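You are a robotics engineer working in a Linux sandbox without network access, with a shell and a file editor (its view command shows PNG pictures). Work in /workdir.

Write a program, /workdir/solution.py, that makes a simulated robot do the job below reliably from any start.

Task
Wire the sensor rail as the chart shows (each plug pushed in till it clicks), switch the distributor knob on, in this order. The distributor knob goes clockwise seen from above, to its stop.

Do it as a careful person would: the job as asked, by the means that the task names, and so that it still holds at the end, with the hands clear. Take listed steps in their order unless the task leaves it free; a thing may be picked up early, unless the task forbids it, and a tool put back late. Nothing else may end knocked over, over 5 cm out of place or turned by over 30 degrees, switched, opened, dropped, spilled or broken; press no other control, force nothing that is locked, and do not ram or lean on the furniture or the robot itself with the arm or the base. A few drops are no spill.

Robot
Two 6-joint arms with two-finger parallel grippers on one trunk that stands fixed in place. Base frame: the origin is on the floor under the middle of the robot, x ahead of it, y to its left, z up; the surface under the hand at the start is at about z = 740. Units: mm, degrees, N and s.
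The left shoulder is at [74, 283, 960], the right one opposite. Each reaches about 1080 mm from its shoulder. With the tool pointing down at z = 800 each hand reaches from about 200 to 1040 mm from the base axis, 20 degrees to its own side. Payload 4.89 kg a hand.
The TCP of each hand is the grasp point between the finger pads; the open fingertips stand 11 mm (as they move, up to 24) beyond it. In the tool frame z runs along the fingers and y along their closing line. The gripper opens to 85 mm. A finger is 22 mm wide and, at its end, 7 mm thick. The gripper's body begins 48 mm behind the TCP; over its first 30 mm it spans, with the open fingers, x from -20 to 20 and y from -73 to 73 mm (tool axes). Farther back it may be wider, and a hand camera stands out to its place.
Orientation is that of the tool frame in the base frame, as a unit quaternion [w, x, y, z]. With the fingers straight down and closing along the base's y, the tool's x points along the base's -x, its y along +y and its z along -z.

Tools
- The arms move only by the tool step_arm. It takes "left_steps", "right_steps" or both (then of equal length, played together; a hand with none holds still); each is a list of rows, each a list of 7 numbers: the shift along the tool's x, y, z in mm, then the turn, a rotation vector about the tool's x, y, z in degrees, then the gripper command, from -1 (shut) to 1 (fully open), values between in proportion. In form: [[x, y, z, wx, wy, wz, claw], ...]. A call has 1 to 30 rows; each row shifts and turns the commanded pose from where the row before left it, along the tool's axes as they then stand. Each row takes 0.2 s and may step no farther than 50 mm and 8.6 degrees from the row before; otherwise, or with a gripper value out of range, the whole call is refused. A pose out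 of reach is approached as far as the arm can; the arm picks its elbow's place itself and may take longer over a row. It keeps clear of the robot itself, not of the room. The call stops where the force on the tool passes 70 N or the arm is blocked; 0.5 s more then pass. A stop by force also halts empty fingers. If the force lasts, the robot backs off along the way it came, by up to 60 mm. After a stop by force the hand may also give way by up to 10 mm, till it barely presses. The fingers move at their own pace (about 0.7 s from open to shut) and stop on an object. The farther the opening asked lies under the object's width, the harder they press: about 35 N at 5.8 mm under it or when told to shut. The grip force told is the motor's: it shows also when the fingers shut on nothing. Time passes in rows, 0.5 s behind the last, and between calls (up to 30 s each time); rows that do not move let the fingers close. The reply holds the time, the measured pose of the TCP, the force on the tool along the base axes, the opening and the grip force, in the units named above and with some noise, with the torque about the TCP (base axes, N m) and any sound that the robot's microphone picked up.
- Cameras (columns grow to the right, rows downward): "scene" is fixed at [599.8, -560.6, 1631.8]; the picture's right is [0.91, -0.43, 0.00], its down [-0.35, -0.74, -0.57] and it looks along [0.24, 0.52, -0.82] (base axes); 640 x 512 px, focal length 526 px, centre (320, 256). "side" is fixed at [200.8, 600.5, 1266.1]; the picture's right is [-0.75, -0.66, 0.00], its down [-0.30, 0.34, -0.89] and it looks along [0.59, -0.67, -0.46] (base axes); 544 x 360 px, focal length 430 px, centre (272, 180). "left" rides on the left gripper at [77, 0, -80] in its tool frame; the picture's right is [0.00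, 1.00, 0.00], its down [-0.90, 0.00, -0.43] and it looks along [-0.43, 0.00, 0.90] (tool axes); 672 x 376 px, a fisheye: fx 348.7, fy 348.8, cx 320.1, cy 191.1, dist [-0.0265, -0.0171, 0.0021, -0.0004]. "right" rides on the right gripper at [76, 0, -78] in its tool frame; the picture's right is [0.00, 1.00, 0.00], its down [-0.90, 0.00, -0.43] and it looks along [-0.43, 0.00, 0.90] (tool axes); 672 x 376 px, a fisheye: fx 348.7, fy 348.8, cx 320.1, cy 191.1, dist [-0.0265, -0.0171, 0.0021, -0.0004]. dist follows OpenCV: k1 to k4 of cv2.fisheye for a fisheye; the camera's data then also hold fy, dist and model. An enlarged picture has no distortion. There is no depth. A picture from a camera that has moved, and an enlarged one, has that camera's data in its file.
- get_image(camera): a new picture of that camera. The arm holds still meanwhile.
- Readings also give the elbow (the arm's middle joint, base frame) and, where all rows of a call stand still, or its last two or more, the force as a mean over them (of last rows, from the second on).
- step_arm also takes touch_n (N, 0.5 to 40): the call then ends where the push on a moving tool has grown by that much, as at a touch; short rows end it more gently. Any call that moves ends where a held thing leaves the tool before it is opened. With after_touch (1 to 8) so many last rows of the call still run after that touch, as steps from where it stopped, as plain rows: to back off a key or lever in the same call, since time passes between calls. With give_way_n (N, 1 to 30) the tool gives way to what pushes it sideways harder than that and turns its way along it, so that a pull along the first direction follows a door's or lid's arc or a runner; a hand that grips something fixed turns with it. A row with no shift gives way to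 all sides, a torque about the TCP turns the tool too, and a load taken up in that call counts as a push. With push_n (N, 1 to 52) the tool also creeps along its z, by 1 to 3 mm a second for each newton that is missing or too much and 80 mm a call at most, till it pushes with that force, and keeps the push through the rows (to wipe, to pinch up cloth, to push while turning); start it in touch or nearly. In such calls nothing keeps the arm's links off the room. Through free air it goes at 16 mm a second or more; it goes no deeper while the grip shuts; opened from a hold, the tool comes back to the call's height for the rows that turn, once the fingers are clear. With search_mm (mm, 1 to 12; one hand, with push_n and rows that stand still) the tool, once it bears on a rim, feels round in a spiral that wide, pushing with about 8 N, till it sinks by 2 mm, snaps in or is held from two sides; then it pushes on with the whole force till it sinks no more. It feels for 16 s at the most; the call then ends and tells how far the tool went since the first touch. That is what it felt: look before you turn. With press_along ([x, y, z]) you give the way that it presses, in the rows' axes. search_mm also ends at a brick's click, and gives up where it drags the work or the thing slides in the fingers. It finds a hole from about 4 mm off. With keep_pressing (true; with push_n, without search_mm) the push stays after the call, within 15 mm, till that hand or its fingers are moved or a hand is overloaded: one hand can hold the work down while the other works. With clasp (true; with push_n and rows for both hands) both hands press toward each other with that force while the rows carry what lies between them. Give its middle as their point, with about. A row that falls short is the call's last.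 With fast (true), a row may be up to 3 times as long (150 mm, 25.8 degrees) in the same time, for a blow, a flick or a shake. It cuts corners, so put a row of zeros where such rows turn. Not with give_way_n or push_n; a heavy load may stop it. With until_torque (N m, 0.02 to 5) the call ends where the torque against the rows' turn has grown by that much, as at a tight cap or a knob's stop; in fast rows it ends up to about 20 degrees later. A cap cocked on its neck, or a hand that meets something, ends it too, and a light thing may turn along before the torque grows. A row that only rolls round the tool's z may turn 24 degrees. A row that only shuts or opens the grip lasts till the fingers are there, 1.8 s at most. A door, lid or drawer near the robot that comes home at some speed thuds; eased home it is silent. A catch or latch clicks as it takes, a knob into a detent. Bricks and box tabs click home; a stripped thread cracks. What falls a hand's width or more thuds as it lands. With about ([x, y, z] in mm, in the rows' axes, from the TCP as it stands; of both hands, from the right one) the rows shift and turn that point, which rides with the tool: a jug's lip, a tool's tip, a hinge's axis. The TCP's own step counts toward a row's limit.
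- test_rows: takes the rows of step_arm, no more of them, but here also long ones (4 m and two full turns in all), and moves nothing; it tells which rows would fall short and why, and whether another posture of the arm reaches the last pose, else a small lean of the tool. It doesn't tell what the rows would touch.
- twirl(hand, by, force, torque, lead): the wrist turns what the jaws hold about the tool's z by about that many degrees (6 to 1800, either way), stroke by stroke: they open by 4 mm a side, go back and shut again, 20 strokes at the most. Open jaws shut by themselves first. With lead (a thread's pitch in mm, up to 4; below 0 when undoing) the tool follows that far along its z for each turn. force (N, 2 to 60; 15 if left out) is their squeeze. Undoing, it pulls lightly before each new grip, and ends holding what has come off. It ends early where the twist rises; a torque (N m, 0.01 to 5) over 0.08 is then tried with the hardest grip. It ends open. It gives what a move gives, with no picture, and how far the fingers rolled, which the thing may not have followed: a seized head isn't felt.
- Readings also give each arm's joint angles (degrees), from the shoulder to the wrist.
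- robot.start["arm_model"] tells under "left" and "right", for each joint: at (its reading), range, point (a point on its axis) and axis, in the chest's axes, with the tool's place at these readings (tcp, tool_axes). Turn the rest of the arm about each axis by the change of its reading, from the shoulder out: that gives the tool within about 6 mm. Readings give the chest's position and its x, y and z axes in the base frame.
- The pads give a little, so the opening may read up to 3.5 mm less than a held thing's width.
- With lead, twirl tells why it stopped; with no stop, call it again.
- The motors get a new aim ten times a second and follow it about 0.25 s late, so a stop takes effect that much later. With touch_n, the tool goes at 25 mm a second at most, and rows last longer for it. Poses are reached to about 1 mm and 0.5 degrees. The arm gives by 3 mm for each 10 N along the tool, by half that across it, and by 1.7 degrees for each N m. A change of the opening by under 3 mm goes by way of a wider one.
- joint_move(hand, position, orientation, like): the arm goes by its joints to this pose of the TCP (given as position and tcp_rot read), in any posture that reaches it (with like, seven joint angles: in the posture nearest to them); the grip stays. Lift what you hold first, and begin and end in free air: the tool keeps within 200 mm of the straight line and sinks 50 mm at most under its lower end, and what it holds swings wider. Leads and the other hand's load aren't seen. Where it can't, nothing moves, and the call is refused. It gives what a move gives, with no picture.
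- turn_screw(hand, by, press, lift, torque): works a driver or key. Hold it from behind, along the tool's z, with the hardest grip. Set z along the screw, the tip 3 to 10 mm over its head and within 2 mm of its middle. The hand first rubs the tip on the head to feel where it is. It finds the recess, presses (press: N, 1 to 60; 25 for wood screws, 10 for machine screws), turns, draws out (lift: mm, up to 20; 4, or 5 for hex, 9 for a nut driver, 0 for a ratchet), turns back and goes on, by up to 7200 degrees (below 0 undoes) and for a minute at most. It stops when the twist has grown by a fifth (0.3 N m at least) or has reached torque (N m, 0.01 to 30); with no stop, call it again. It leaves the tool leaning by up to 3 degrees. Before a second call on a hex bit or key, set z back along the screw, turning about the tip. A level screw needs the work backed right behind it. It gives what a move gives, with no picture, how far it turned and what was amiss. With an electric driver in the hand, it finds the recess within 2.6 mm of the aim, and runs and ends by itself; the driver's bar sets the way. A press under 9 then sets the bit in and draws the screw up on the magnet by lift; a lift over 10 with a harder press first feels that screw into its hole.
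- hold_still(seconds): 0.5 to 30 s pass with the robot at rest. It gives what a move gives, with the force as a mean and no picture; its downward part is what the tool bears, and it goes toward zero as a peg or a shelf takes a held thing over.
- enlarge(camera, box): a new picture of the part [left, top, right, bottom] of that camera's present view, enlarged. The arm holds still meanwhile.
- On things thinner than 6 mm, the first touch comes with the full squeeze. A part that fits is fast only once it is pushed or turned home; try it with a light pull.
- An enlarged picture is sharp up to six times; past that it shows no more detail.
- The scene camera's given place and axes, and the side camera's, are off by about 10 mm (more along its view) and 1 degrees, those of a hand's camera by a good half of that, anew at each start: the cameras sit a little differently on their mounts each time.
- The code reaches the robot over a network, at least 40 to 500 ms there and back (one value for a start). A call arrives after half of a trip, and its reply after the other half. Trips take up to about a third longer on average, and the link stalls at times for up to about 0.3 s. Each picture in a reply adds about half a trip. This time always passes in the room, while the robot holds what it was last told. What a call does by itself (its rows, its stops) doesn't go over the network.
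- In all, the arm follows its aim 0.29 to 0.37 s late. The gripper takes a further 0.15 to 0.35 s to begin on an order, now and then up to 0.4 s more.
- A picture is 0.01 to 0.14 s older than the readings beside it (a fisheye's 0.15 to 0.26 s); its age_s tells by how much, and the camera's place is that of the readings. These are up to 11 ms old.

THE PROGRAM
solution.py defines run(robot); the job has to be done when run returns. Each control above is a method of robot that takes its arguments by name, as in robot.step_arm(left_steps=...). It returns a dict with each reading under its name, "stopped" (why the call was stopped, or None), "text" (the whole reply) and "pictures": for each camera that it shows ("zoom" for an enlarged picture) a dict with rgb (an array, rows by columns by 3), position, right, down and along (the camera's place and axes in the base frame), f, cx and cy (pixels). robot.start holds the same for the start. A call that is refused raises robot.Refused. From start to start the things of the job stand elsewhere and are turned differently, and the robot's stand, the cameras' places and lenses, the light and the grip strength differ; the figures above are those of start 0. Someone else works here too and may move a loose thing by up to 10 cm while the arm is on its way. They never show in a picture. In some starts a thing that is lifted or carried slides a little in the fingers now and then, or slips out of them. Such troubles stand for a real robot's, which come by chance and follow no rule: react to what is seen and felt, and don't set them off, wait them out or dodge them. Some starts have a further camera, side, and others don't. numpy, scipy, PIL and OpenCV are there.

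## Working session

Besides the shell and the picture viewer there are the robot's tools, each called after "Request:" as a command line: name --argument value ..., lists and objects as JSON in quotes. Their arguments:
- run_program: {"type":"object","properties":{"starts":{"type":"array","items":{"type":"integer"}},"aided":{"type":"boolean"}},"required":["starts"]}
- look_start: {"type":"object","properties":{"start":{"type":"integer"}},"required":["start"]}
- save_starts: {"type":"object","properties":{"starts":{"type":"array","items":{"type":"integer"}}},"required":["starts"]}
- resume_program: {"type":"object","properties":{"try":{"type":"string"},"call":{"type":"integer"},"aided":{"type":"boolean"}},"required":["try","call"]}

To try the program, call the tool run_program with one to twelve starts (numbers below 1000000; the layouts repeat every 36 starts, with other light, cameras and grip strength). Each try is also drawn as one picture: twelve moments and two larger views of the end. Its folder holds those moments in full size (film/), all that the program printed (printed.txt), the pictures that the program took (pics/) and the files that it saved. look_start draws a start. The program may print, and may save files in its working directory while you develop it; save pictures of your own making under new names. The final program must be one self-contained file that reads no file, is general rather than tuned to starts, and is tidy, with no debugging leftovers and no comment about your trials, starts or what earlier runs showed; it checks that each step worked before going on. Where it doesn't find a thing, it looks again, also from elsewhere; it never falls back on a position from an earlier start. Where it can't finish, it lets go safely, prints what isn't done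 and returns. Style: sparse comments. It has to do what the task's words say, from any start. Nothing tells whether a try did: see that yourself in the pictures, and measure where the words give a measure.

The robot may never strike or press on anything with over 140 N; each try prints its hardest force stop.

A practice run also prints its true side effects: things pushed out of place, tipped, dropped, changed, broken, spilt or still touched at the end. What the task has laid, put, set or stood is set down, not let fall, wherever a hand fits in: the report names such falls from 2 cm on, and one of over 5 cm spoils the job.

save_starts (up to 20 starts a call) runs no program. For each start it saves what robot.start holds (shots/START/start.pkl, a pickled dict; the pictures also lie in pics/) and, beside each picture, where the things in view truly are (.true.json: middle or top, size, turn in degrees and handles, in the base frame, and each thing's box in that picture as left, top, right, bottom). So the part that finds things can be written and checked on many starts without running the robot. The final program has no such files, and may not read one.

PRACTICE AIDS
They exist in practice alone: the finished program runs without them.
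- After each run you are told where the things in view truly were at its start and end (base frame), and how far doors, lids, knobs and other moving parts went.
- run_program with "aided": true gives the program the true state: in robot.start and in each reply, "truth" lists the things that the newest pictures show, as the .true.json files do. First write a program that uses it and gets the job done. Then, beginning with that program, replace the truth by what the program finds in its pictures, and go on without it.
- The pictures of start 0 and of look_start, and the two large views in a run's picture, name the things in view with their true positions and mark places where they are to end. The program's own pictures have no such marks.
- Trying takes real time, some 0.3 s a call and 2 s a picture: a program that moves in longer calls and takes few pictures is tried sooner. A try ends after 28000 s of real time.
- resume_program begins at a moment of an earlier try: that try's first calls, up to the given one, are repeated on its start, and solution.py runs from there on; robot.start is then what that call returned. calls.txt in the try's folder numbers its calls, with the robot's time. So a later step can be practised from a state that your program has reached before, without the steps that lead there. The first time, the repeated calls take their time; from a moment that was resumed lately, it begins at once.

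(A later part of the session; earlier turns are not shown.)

View /workdir/v/scene0.png

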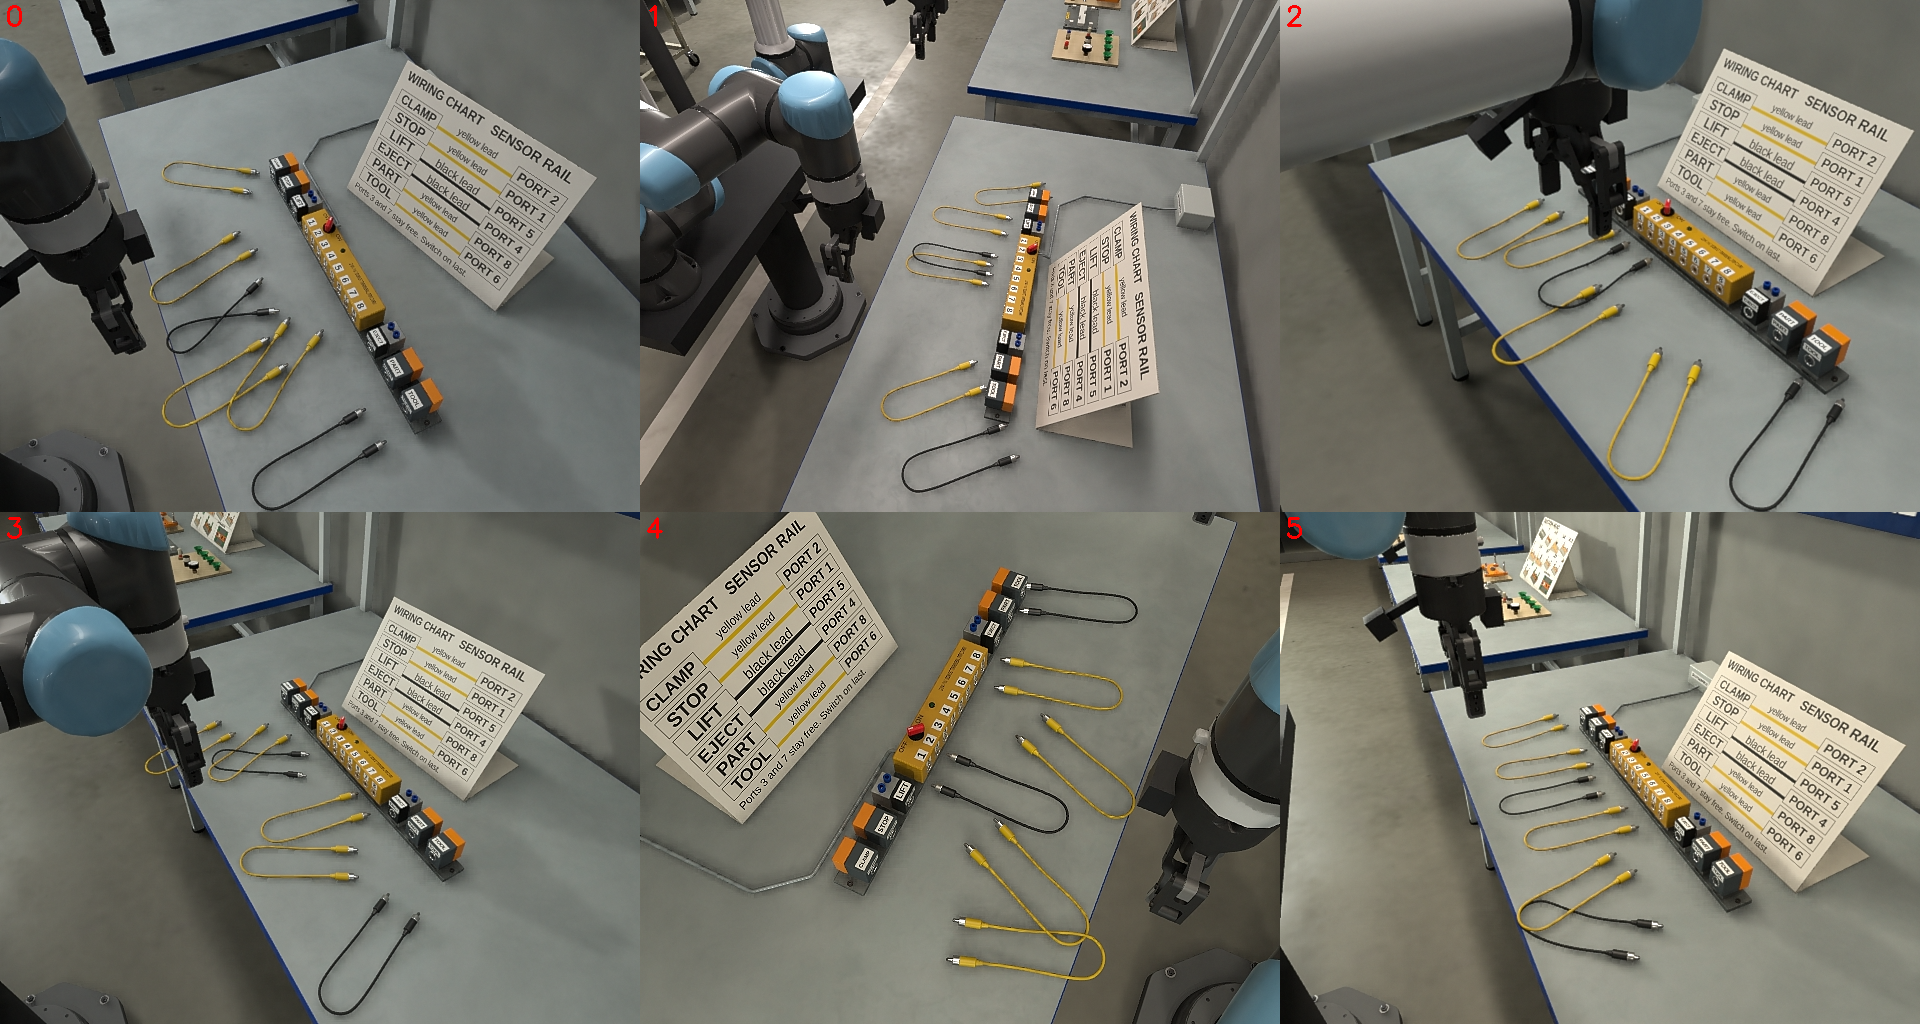

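View /workdir/v/scene1.png

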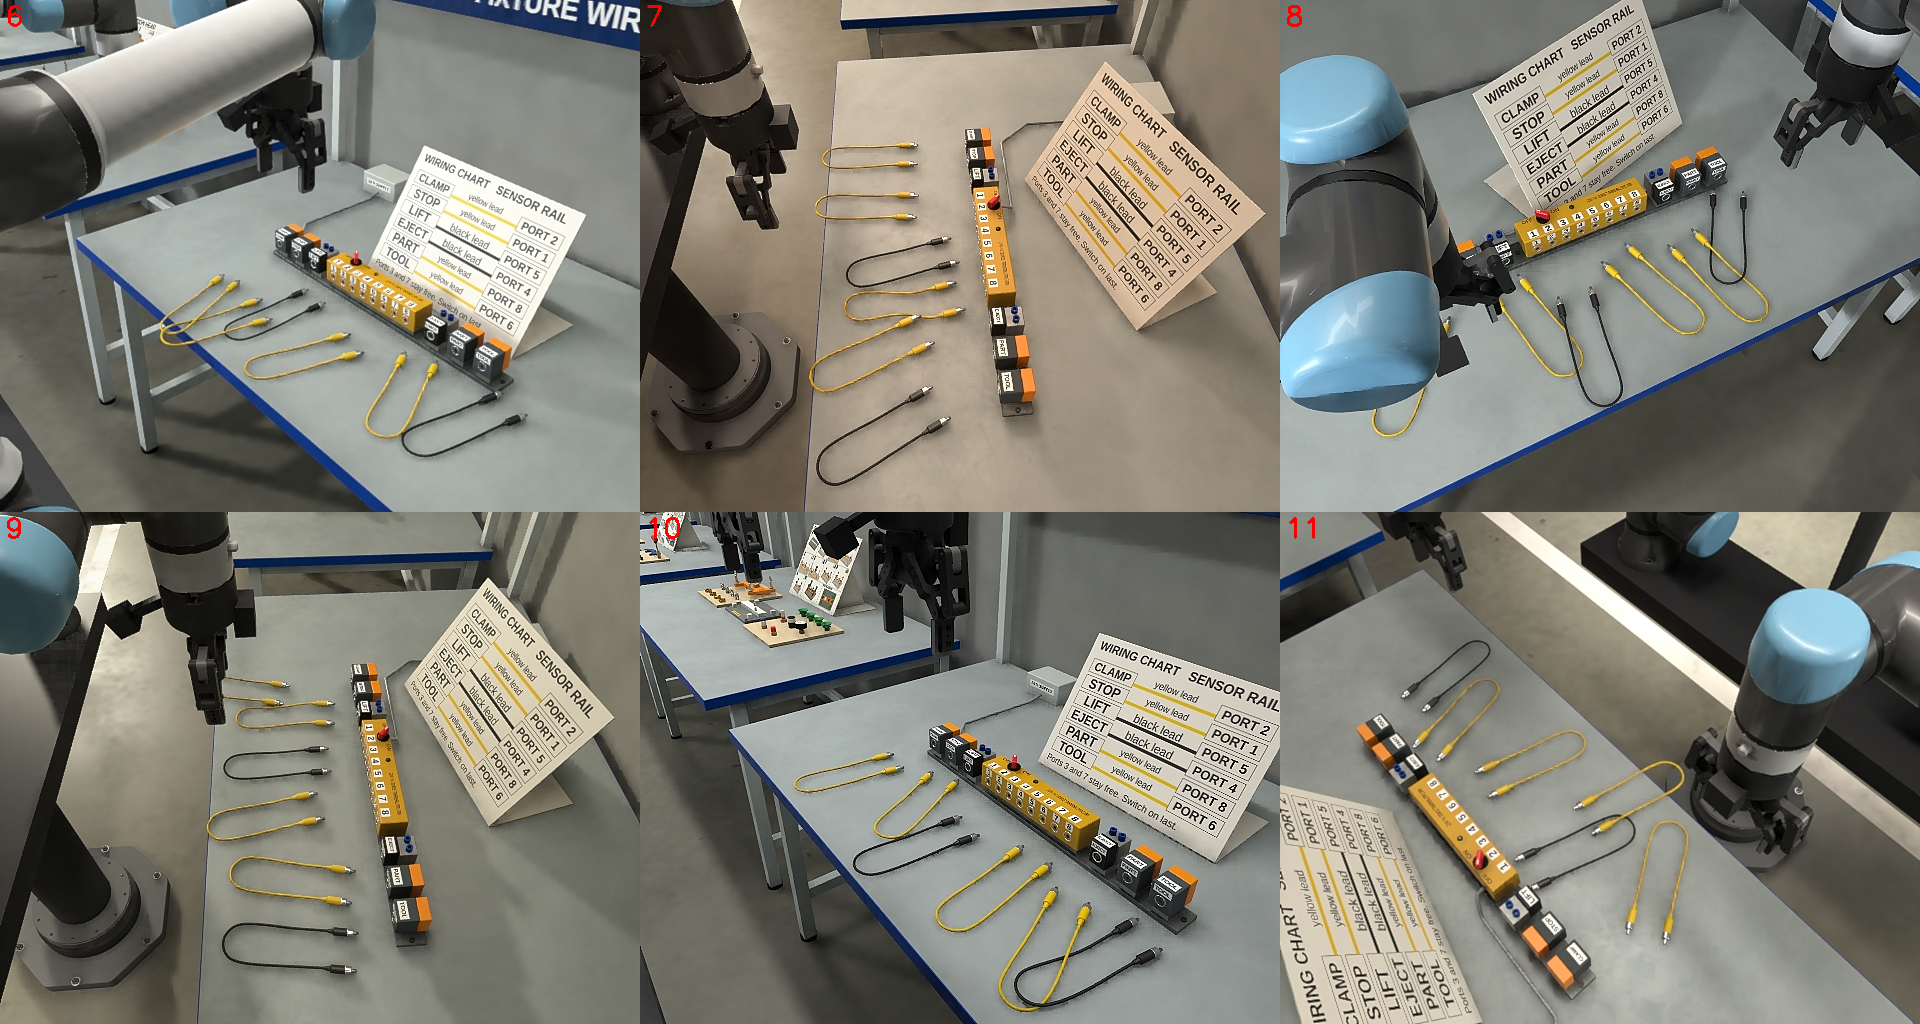

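View /workdir/v/scene2.png

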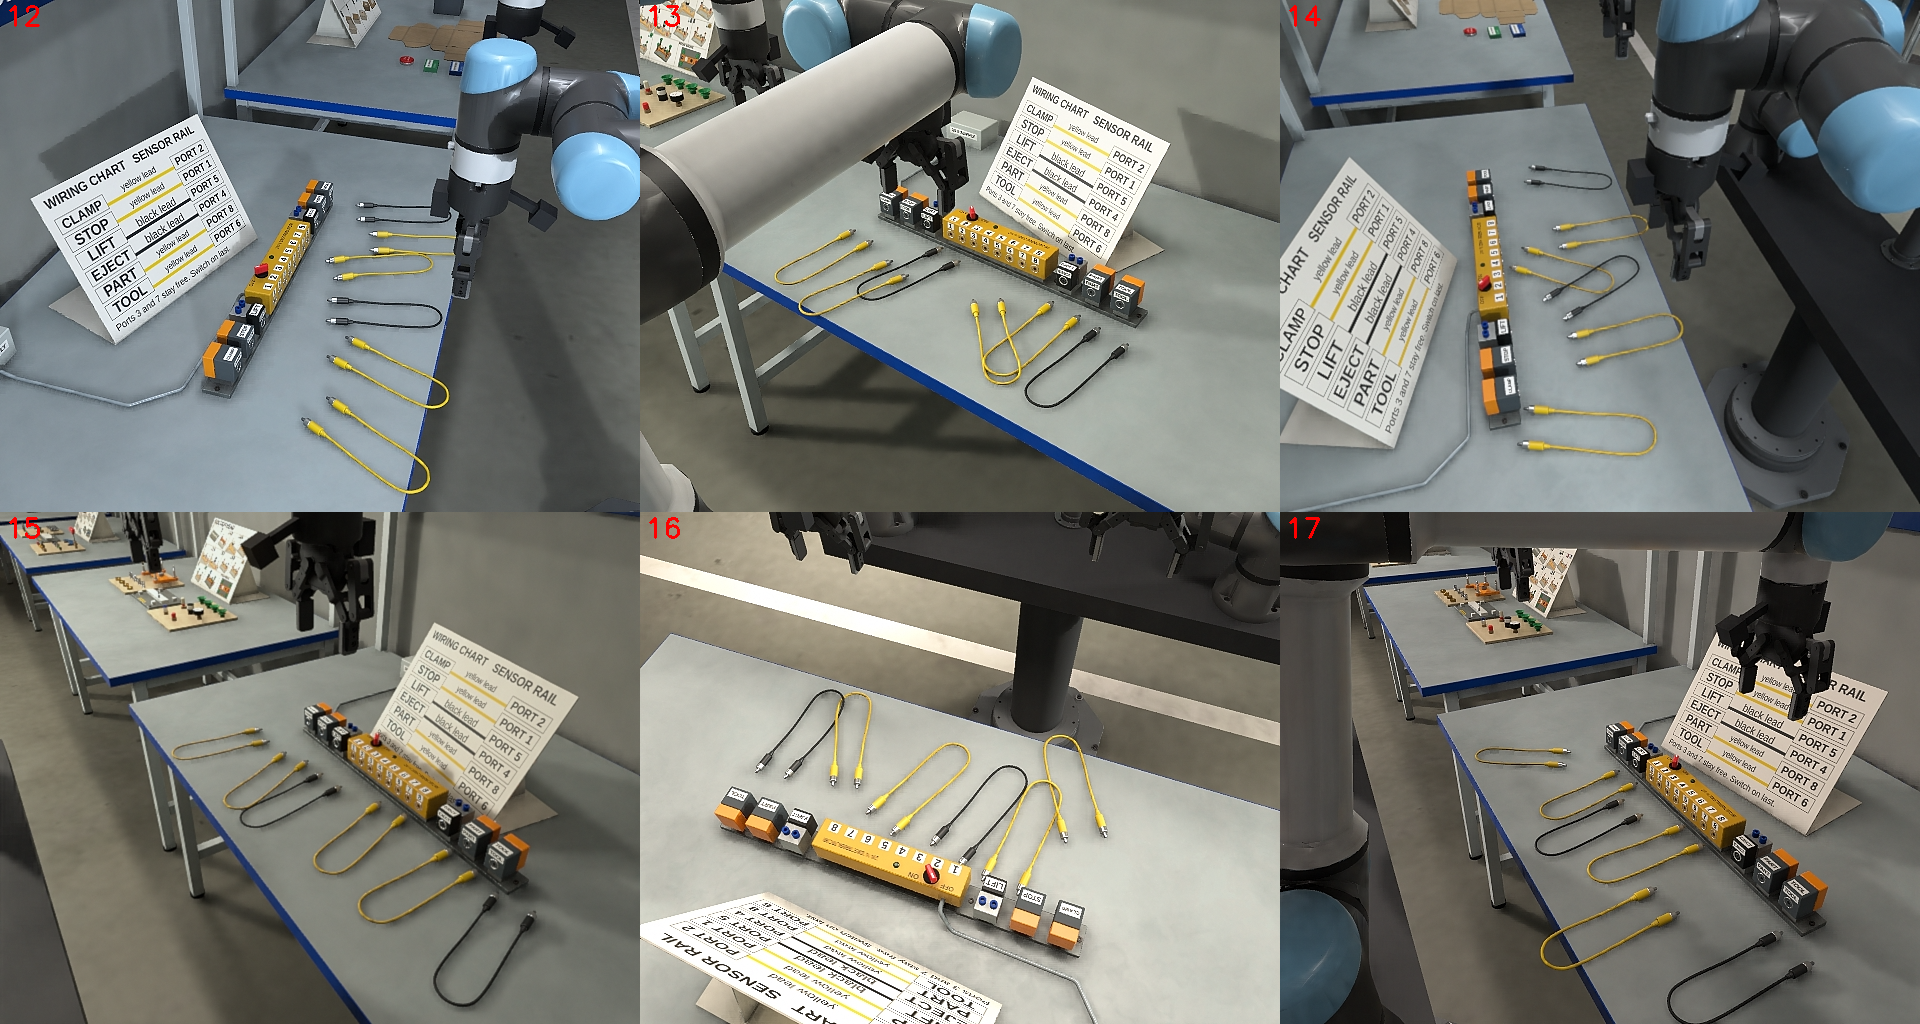

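View /workdir/v/scene3.png

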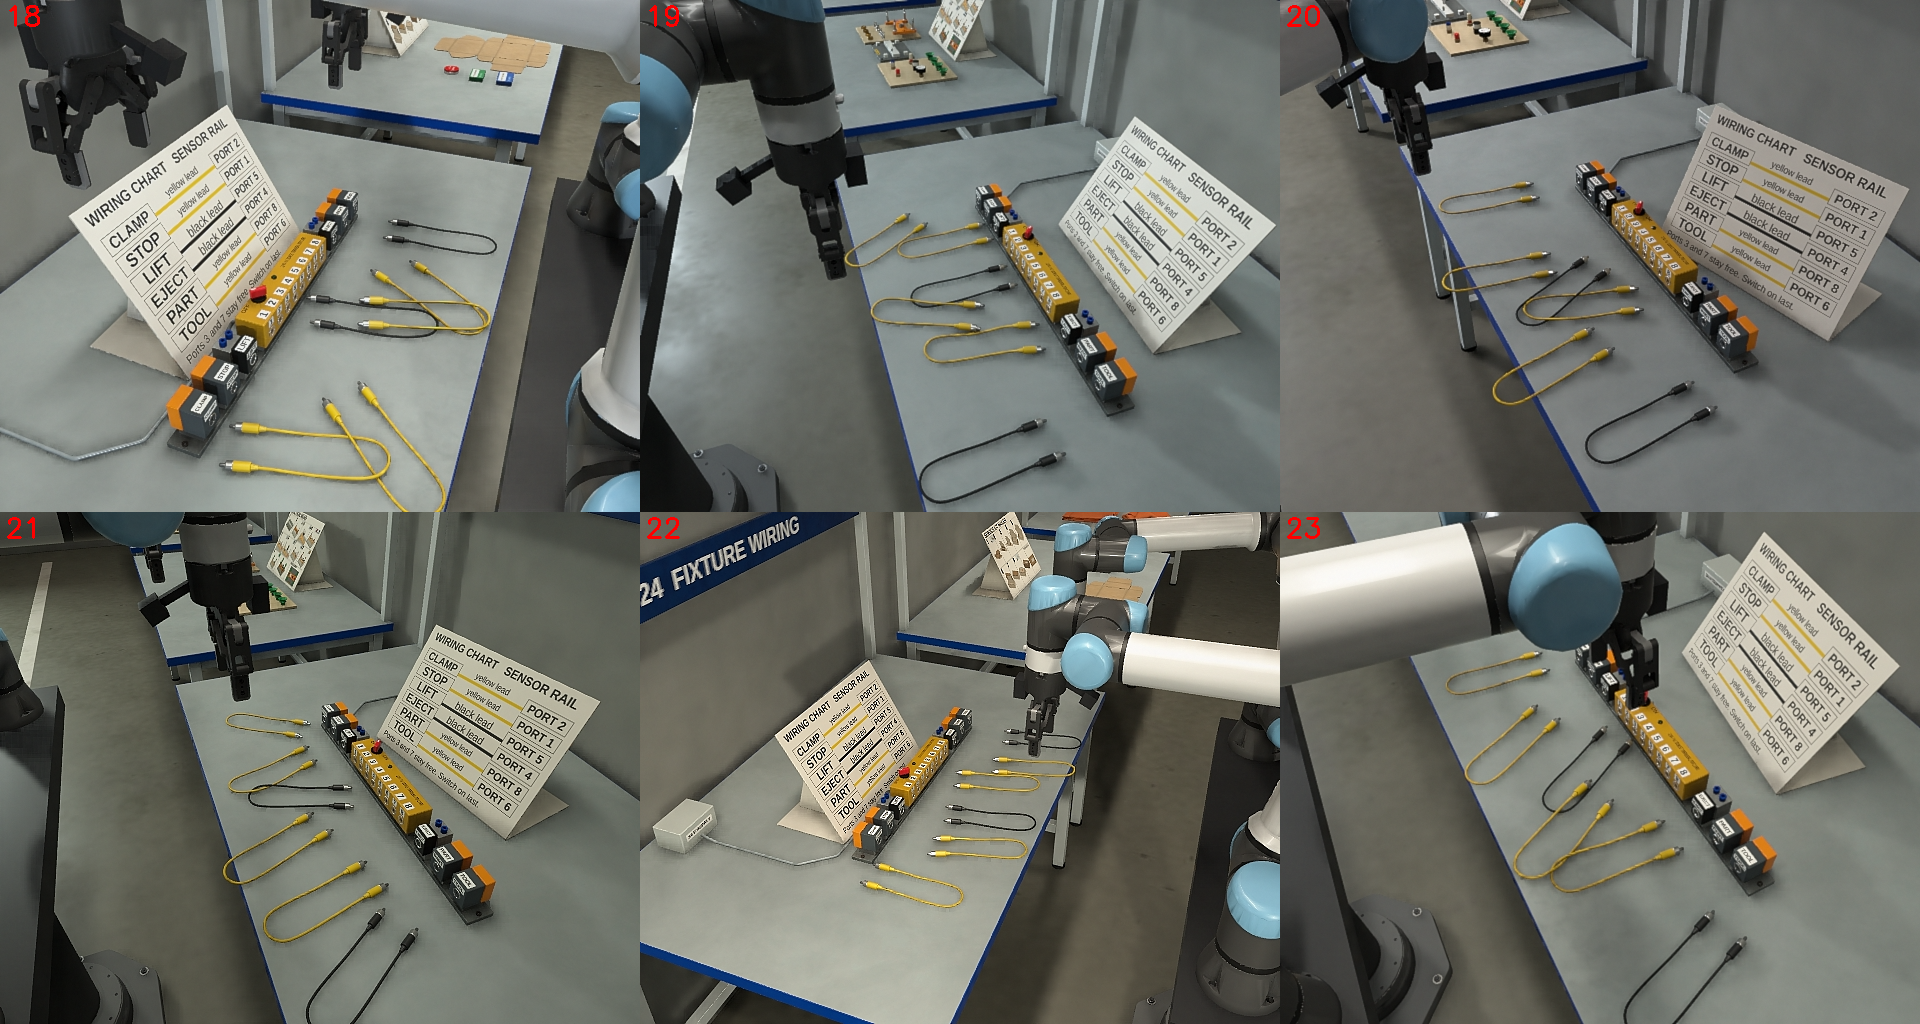

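View /workdir/v/scene4.png

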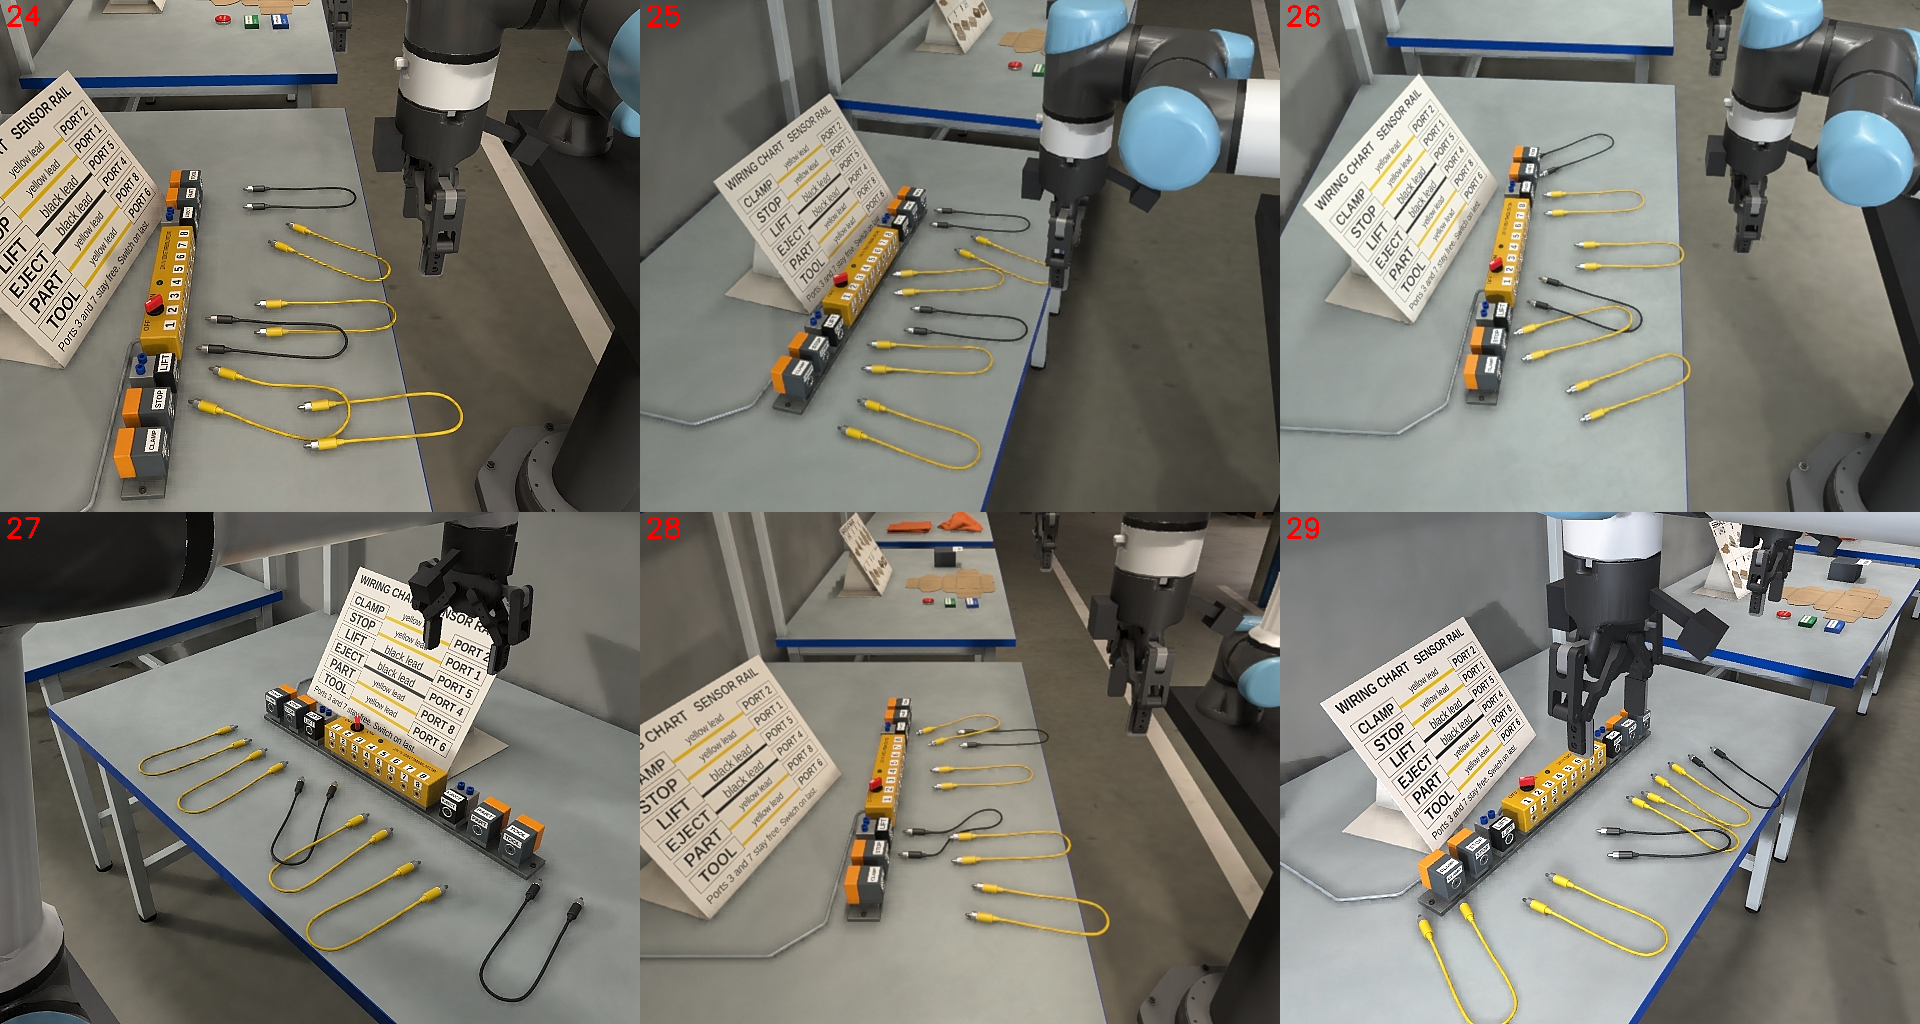

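View /workdir/v/scene5.png

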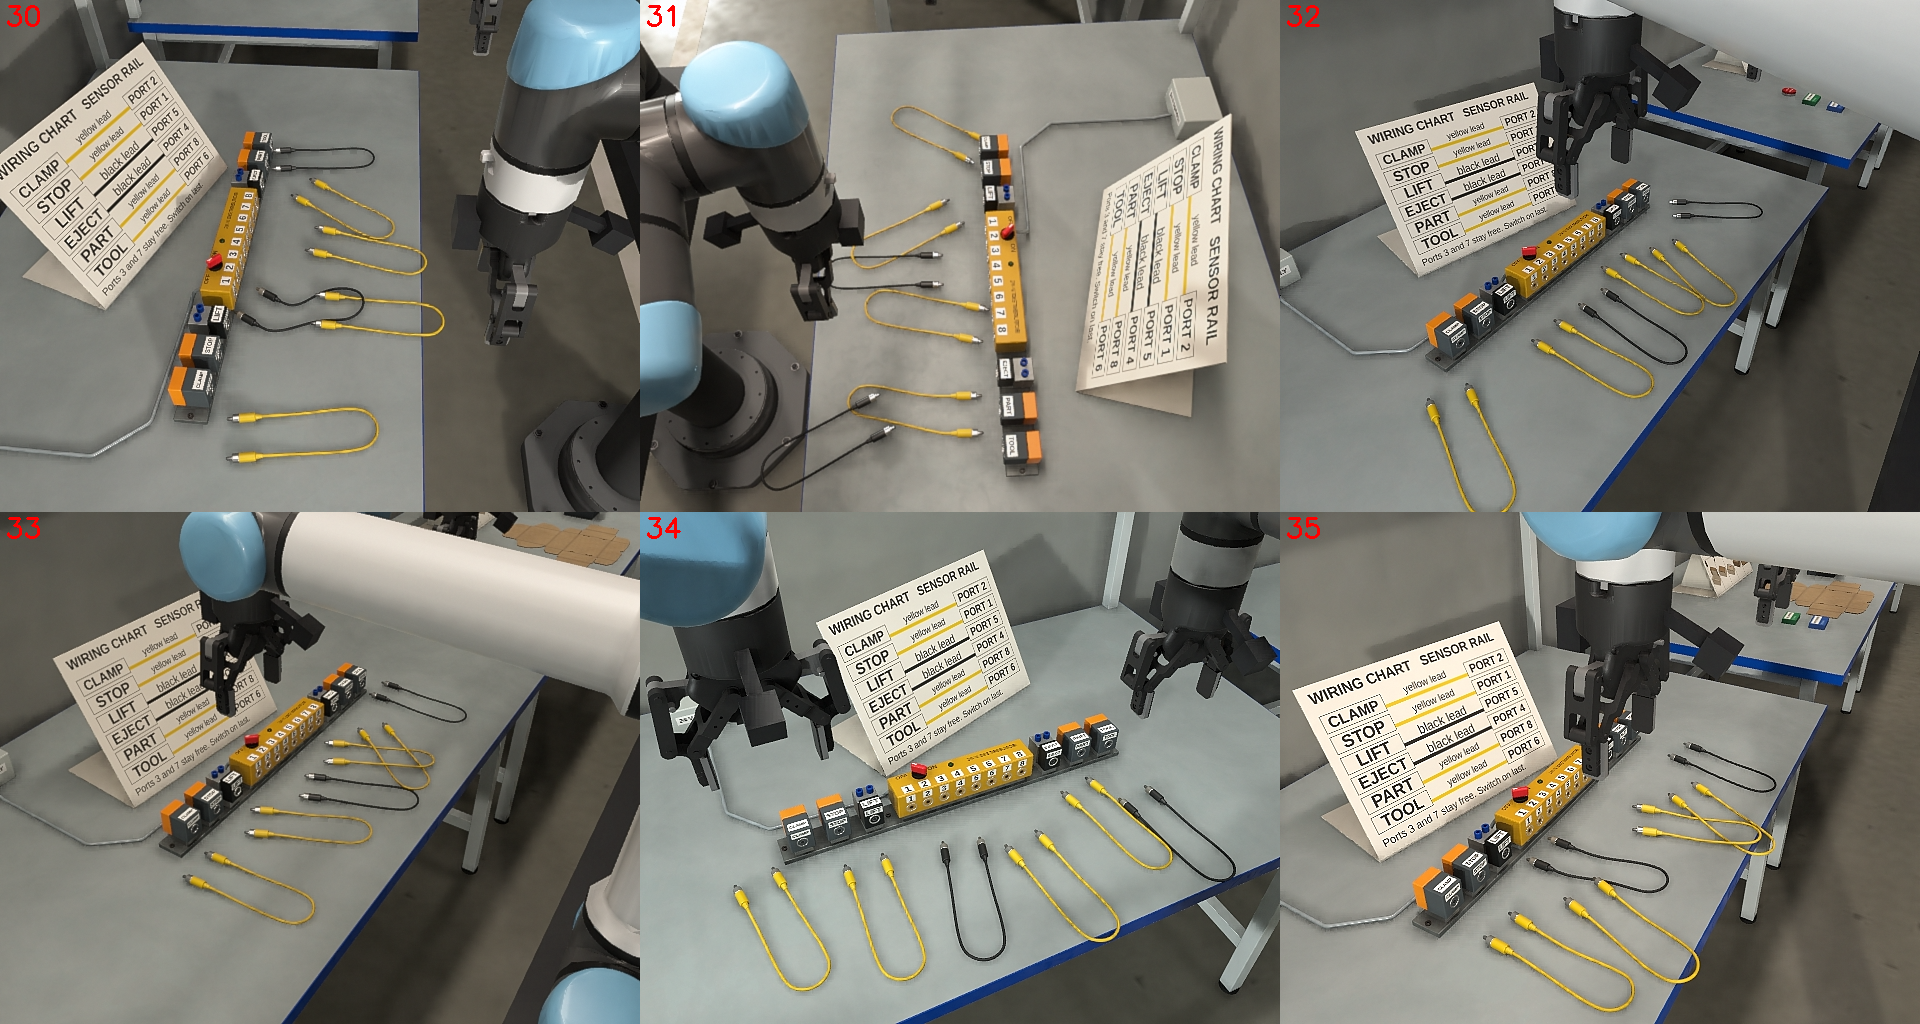

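```bash
cd /workdir; cat > lib0.py <<'E'
import numpy as np, cv2, pickle
from scipy.spatial.transform import Rotation as Rot

def quat2R(q): return Rot.from_quat([q[1],q[2],q[3],q[0]]).as_matrix()
DOWN=np.diag([-1.,1.,-1.])
def tool_R(yaw=0,pitch=0,roll=0):
    return Rot.from_euler('ZYX',[yaw,-pitch,roll],degrees=True).as_matrix()@DOWN
class Arm:
    def __init__(s,robot,side):
        s.robot,s.side=robot,side; s.read(robot.start); s.p,s.R=s.mp.copy(),s.mR.copy(); s.claw=1.
    def read(s,r):
        s.r=r; s.mp=np.array(r[s.side+'_position']); s.mR=quat2R(r[s.side+'_tcp_rot'])
    def rows(s,p,R,step=40,turn=8):
        rv=Rot.from_matrix(s.R.T@R).as_rotvec()
        n=max(1,int(np.ceil(max(np.linalg.norm(p-s.p)/step,np.degrees(np.linalg.norm(rv))/turn))))
        out=[];Rc=s.R.copy();dR=Rot.from_rotvec(rv/n).as_matrix()
        for i in range(n):
            out.append([*map(float,Rc.T@(p-s.p)/n),*map(float,np.degrees(rv/n)),s.claw]);Rc=Rc@dR
        return out
    def go(s,p,R=None,claw=None,step=40,**kw):
        p=np.array(p,float); R=s.R if R is None else R
        if claw is not None: s.claw=claw
        rows=s.rows(p,R,step)
        for i in range(0,len(rows),30):
            r=s.robot.step_arm(**{s.side+'_steps':rows[i:i+30]},**kw)
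            if r['stopped']: break
        s.read(r); s.p,s.R=p,R
        if r['stopped']: s.p,s.R=s.mp.copy(),s.mR.copy()
        print(s.side,'go',p.round(1),'->',s.mp,r[s.side+'_tcp_rot'],'F',r[s.side+'_ft_force'],'open',r[s.side+'_opening'],r['stopped'],r['clock'],list(r['pictures']))
        return r
E
cat lib0.py > solution.py; cat >> solution.py <<'E'
def run(robot):
    R=Arm(robot,'right'); L=Arm(robot,'left')
    log=[]
    def snap(a):
        r=robot.get_image(camera=a.side); log.append(r)
    r=L.go([520,480,1100],tool_R()); print(r['text'])
    R.go([700,0,1000],tool_R()); snap(R)
    R.go([700,0,900],tool_R(0,10)); snap(R)
    R.go([740,0,850],tool_R(0,30)); snap(R)
    r=robot.enlarge(camera='right',box=[200,100,440,280]); log.append(r); print(r['text']); print({k:v for k,v in r['pictures']['zoom'].items() if k!='rgb'},r['pictures']['zoom']['rgb'].shape)
    R.go([760,170,850],tool_R(0,30)); snap(R)
    R.go([740,-170,850],tool_R(0,30)); snap(R)
    R.go([850,-170,900],tool_R(0,0)); snap(R)
    R.go([850,0,900],tool_R(0,0)); snap(R)
    R.go([850,170,900],tool_R(0,0)); snap(R)
    R.go([740,100,800],tool_R(0,0)); snap(R)
    r=robot.enlarge(camera='right',box=[240,120,400,280]); log.append(r)
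    R.go([740,-20,800],tool_R(0,0)); snap(R)
    R.go([740,-20,800],tool_R(0,0),claw=-0.67); snap(R)
    pickle.dump(log,open('log.pkl','wb'))
E
```

```text
(no output)
```

Request:
run_program --starts '[0]' --aided true

```text
start 0: the program ran to its end; ended at 28 s after 25 calls; force stops 0; side effects: none; picture: runs/003_start0/film.png
truly, at the start (base frame, mm): yellow lead middle [594.0, 86.0, 743.0]; yellow plug middle [701.0, 141.0, 747.0], turned -74.0 degrees; yellow plug middle [718.0, 84.0, 747.0], turned 92.0 degrees; yellow lead middle [645.0, -193.0, 744.0]; yellow plug middle [720.0, -102.0, 747.0], turned 125.0 degrees; yellow plug middle [765.0, -150.0, 747.0], turned 120.0 degrees; black lead middle [594.0, -36.0, 745.0]; black plug middle [704.0, 6.0, 747.0], turned -64.0 degrees; black plug middle [704.0, -57.0, 748.0], turned 107.0 degrees; black lead middle [649.0, -347.0, 743.0]; black plug middle [763.0, -306.0, 747.0], turned 74.0 degrees; black plug middle [769.0, -368.0, 747.0], turned -67.0 degrees; yellow lead middle [691.0, 352.0, 743.0]; yellow plug middle [804.0, 307.0, 747.0], turned 32.0 degrees; yellow plug middle [767.0, 257.0, 747.0], turned -109.0 degrees; yellow lead middle [554.0, -163.0, 743.0]
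truly, at the end (base frame, mm): yellow lead middle [594.0, 86.0, 743.0]; yellow plug middle [701.0, 141.0, 747.0], turned -74.0 degrees; yellow plug middle [718.0, 84.0, 747.0], turned 92.0 degrees; yellow lead middle [645.0, -193.0, 744.0]; yellow plug middle [720.0, -102.0, 747.0], turned 125.0 degrees; yellow plug middle [765.0, -150.0, 747.0], turned 120.0 degrees; black lead middle [594.0, -36.0, 745.0]; black plug middle [704.0, 6.0, 747.0], turned -64.0 degrees; black plug middle [704.0, -57.0, 748.0], turned 107.0 degrees; black lead middle [649.0, -347.0, 743.0]; black plug middle [763.0, -306.0, 747.0], turned 74.0 degrees; black plug middle [769.0, -368.0, 747.0], turned -67.0 degrees; yellow lead middle [691.0, 352.0, 743.0]; yellow plug middle [804.0, 307.0, 747.0], turned 32.0 degrees; yellow plug middle [767.0, 257.0, 747.0], turned -109.0 degrees; yellow lead middle [554.0, -163.0, 743.0]
  479.  1100.7] [0.001, 0.0, 1.0, -0.002] F [-0.8, -0.7, 0.6] open 85.2 None 1.8 []
clock: 1.8
left_position: [518.1, 479.0, 1100.7]
left_tcp_rot: [0.001, 0.0, 1.0, -0.002]
left_ft_force: [-0.8, -0.7, 0.6]
left_wrist_torque: [0.03, -0.05, 0.02]
left_opening: 85.2
left_gripper_force: 0.2
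left_joint angles: [-24.3, -6.5, 0.0, 102.4, 95.9, 89.8, -24.3]
left_elbow: [18.2, 394.1, 1381.7]
right_position: [520.5, -207.3, 1137.4]
right_tcp_rot: [0.0, 0.0, 1.0, 0.0]
right_ft_force: [0.5, 0.0, -0.4]
right_wrist_torque: [-0.02, -0.01, -0.02]
right_opening: 85.3
right_gripper_force: 0.1
right_joint angles: [9.5, -0.4, 0.0, 91.2, 90.8, 90.0, 9.5]
right_elbow: [55.1, -417.4, 1386.4]
left joints allow a turn about the tool's z of: [150.0, -200.0]
chest position: [0.0, -0.1, 959.9]
chest axes: [[1.0, 0.0001, 0.0], [-0.0001, 1.0, 0.0], [0.0, 0.0, 1.0]]
right go [ 700.    0. 1000.] -> [ 7.0040e+02 -5.0000e-01  1.0007e+03] [-0.001, 0.0, 1.0, -0.001] F [-0.1, 0.1, 0.3] open 85.3 None 4.3 []
right go [700.   0. 900.] -> [700.4  -3.5 900.7] [0.087, 0.001, 0.996, 0.001] F [-0.4, -0.2, 0.1] open 85.3 None 6.2 []
right go [740.   0. 850.] -> [739.   -1.4 850. ] [0.257, 0.0, 0.967, 0.001] F [0.2, -0.1, -0.6] open 85.3 None 8.2 []
2.61 times; it has an f, cx and cy of its own
{'position': array([634.6,  -2. , 880.3]), 'right': array([0.001 , 1.    , 0.0014]), 'down': array([ 0.5684, -0.0017,  0.8227]), 'along': array([ 8.227e-01, -1.000e-04, -5.684e-01]), 'f': 909.4, 'cx': 336.3, 'cy': 339.1, 'age_s': 0.21} (672, 672, 3)
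right go [760. 170. 850.] -> [757.7 171.  850.1] [0.256, 0.001, 0.967, -0.001] F [0.0, -0.2, 0.6] open 85.3 None 10.9 []
right go [ 740. -170.  850.] -> [ 741.9 -169.6  849.2] [0.259, 0.0, 0.966, 0.001] F [0.1, -0.8, -0.1] open 85.3 None 14.1 []
right go [ 850. -170.  900.] -> [ 849.1 -171.6  901. ] [-0.001, 0.001, 1.0, -0.002] F [0.1, 1.1, 0.2] open 85.3 None 16.2 []
right go [850.   0. 900.] -> [ 8.494e+02 -2.000e-01  8.994e+02] [-0.001, 0.001, 1.0, -0.003] F [-0.4, 0.4, -0.3] open 85.3 None 18.4 []
right go [850. 170. 900.] -> [849.3  26.7 898.5] [0.001, 0.001, 1.0, 0.0] F [0.6, 0.7, 0.4] open 85.3 None 20.1 []
right go [740. 100. 800.] -> [738.6 -42.6 797.9] [0.002, 0.001, 1.0, 0.001] F [0.5, 0.2, -0.2] open 85.3 None 22.5 []
right go [740. -20. 800.] -> [ 740.5 -162.1  798.6] [0.001, 0.001, 1.0, 0.001] F [-0.2, -0.3, 0.8] open 85.3 None 25.0 []
right go [740. -20. 800.] -> [ 740.4 -161.6  798.7] [0.0, 0.001, 1.0, 0.0] F [-0.8, -0.3, 0.1] open 13.8 None 27.3 []
```

```bash
cd /workdir; ls -R runs/003_start0 | head -80; cat runs/003_start0/calls.txt; cd runs/003_start0; python3 -c "
import cv2,glob,numpy as np
fs=sorted(f for f in glob.glob('pics/*.png') if 'right' in f)
print(fs)
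ims=[cv2.imread(f) for f in fs][1:10]
cv2.imwrite('/workdir/v/a.png',np.vstack([np.hstack(ims[i:i+3]) for i in (0,3,6)]))
"
```

```text
runs/003_start0:
calls.txt
film
film.png
log.pkl
pics
printed.txt
solution.py

runs/003_start0/film:
00_0s.png
01_0s.png
02_6s.png
03_6s.png
04_14s.png
05_14s.png
06_20s.png
07_20s.png
08_25s.png
09_25s.png
10_28s.png
11_28s.png

runs/003_start0/pics:
000_left.json
000_left.png
000_right.json
000_right.png
000_scene.json
000_scene.png
000_side.json
000_side.png
003_right.json
003_right.png
006_right.json
006_right.png
008_right.json
008_right.png
009_zoom.json
009_zoom.png
011_right.json
011_right.png
014_right.json
014_right.png
016_right.json
016_right.png
018_right.json
018_right.png
021_right.json
021_right.png
023_right.json
023_right.png
024_zoom.json
024_zoom.png
026_right.json
026_right.png
029_right.json
029_right.png
1 1.8 s step_arm
2 4.3 s step_arm
3 4.5 s get_image
4 6.2 s step_arm
5 6.5 s get_image
6 8.2 s step_arm
7 8.5 s get_image
8 8.8 s enlarge
9 10.9 s step_arm
10 11.2 s get_image
11 14.1 s step_arm
12 14.3 s get_image
13 16.2 s step_arm
14 16.4 s get_image
15 18.4 s step_arm
16 18.7 s get_image
17 20.1 s step_arm
18 20.3 s get_image
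19 22.5 s step_arm
20 22.8 s get_image
21 23.2 s enlarge
22 25.0 s step_arm
23 25.2 s get_image
24 27.3 s step_arm
25 27.6 s get_image
['pics/000_right.png', 'pics/003_right.png', 'pics/006_right.png', 'pics/008_right.png', 'pics/011_right.png', 'pics/014_right.png', 'pics/016_right.png', 'pics/018_right.png', 'pics/021_right.png', 'pics/023_right.png', 'pics/026_right.png', 'pics/029_right.png']
```

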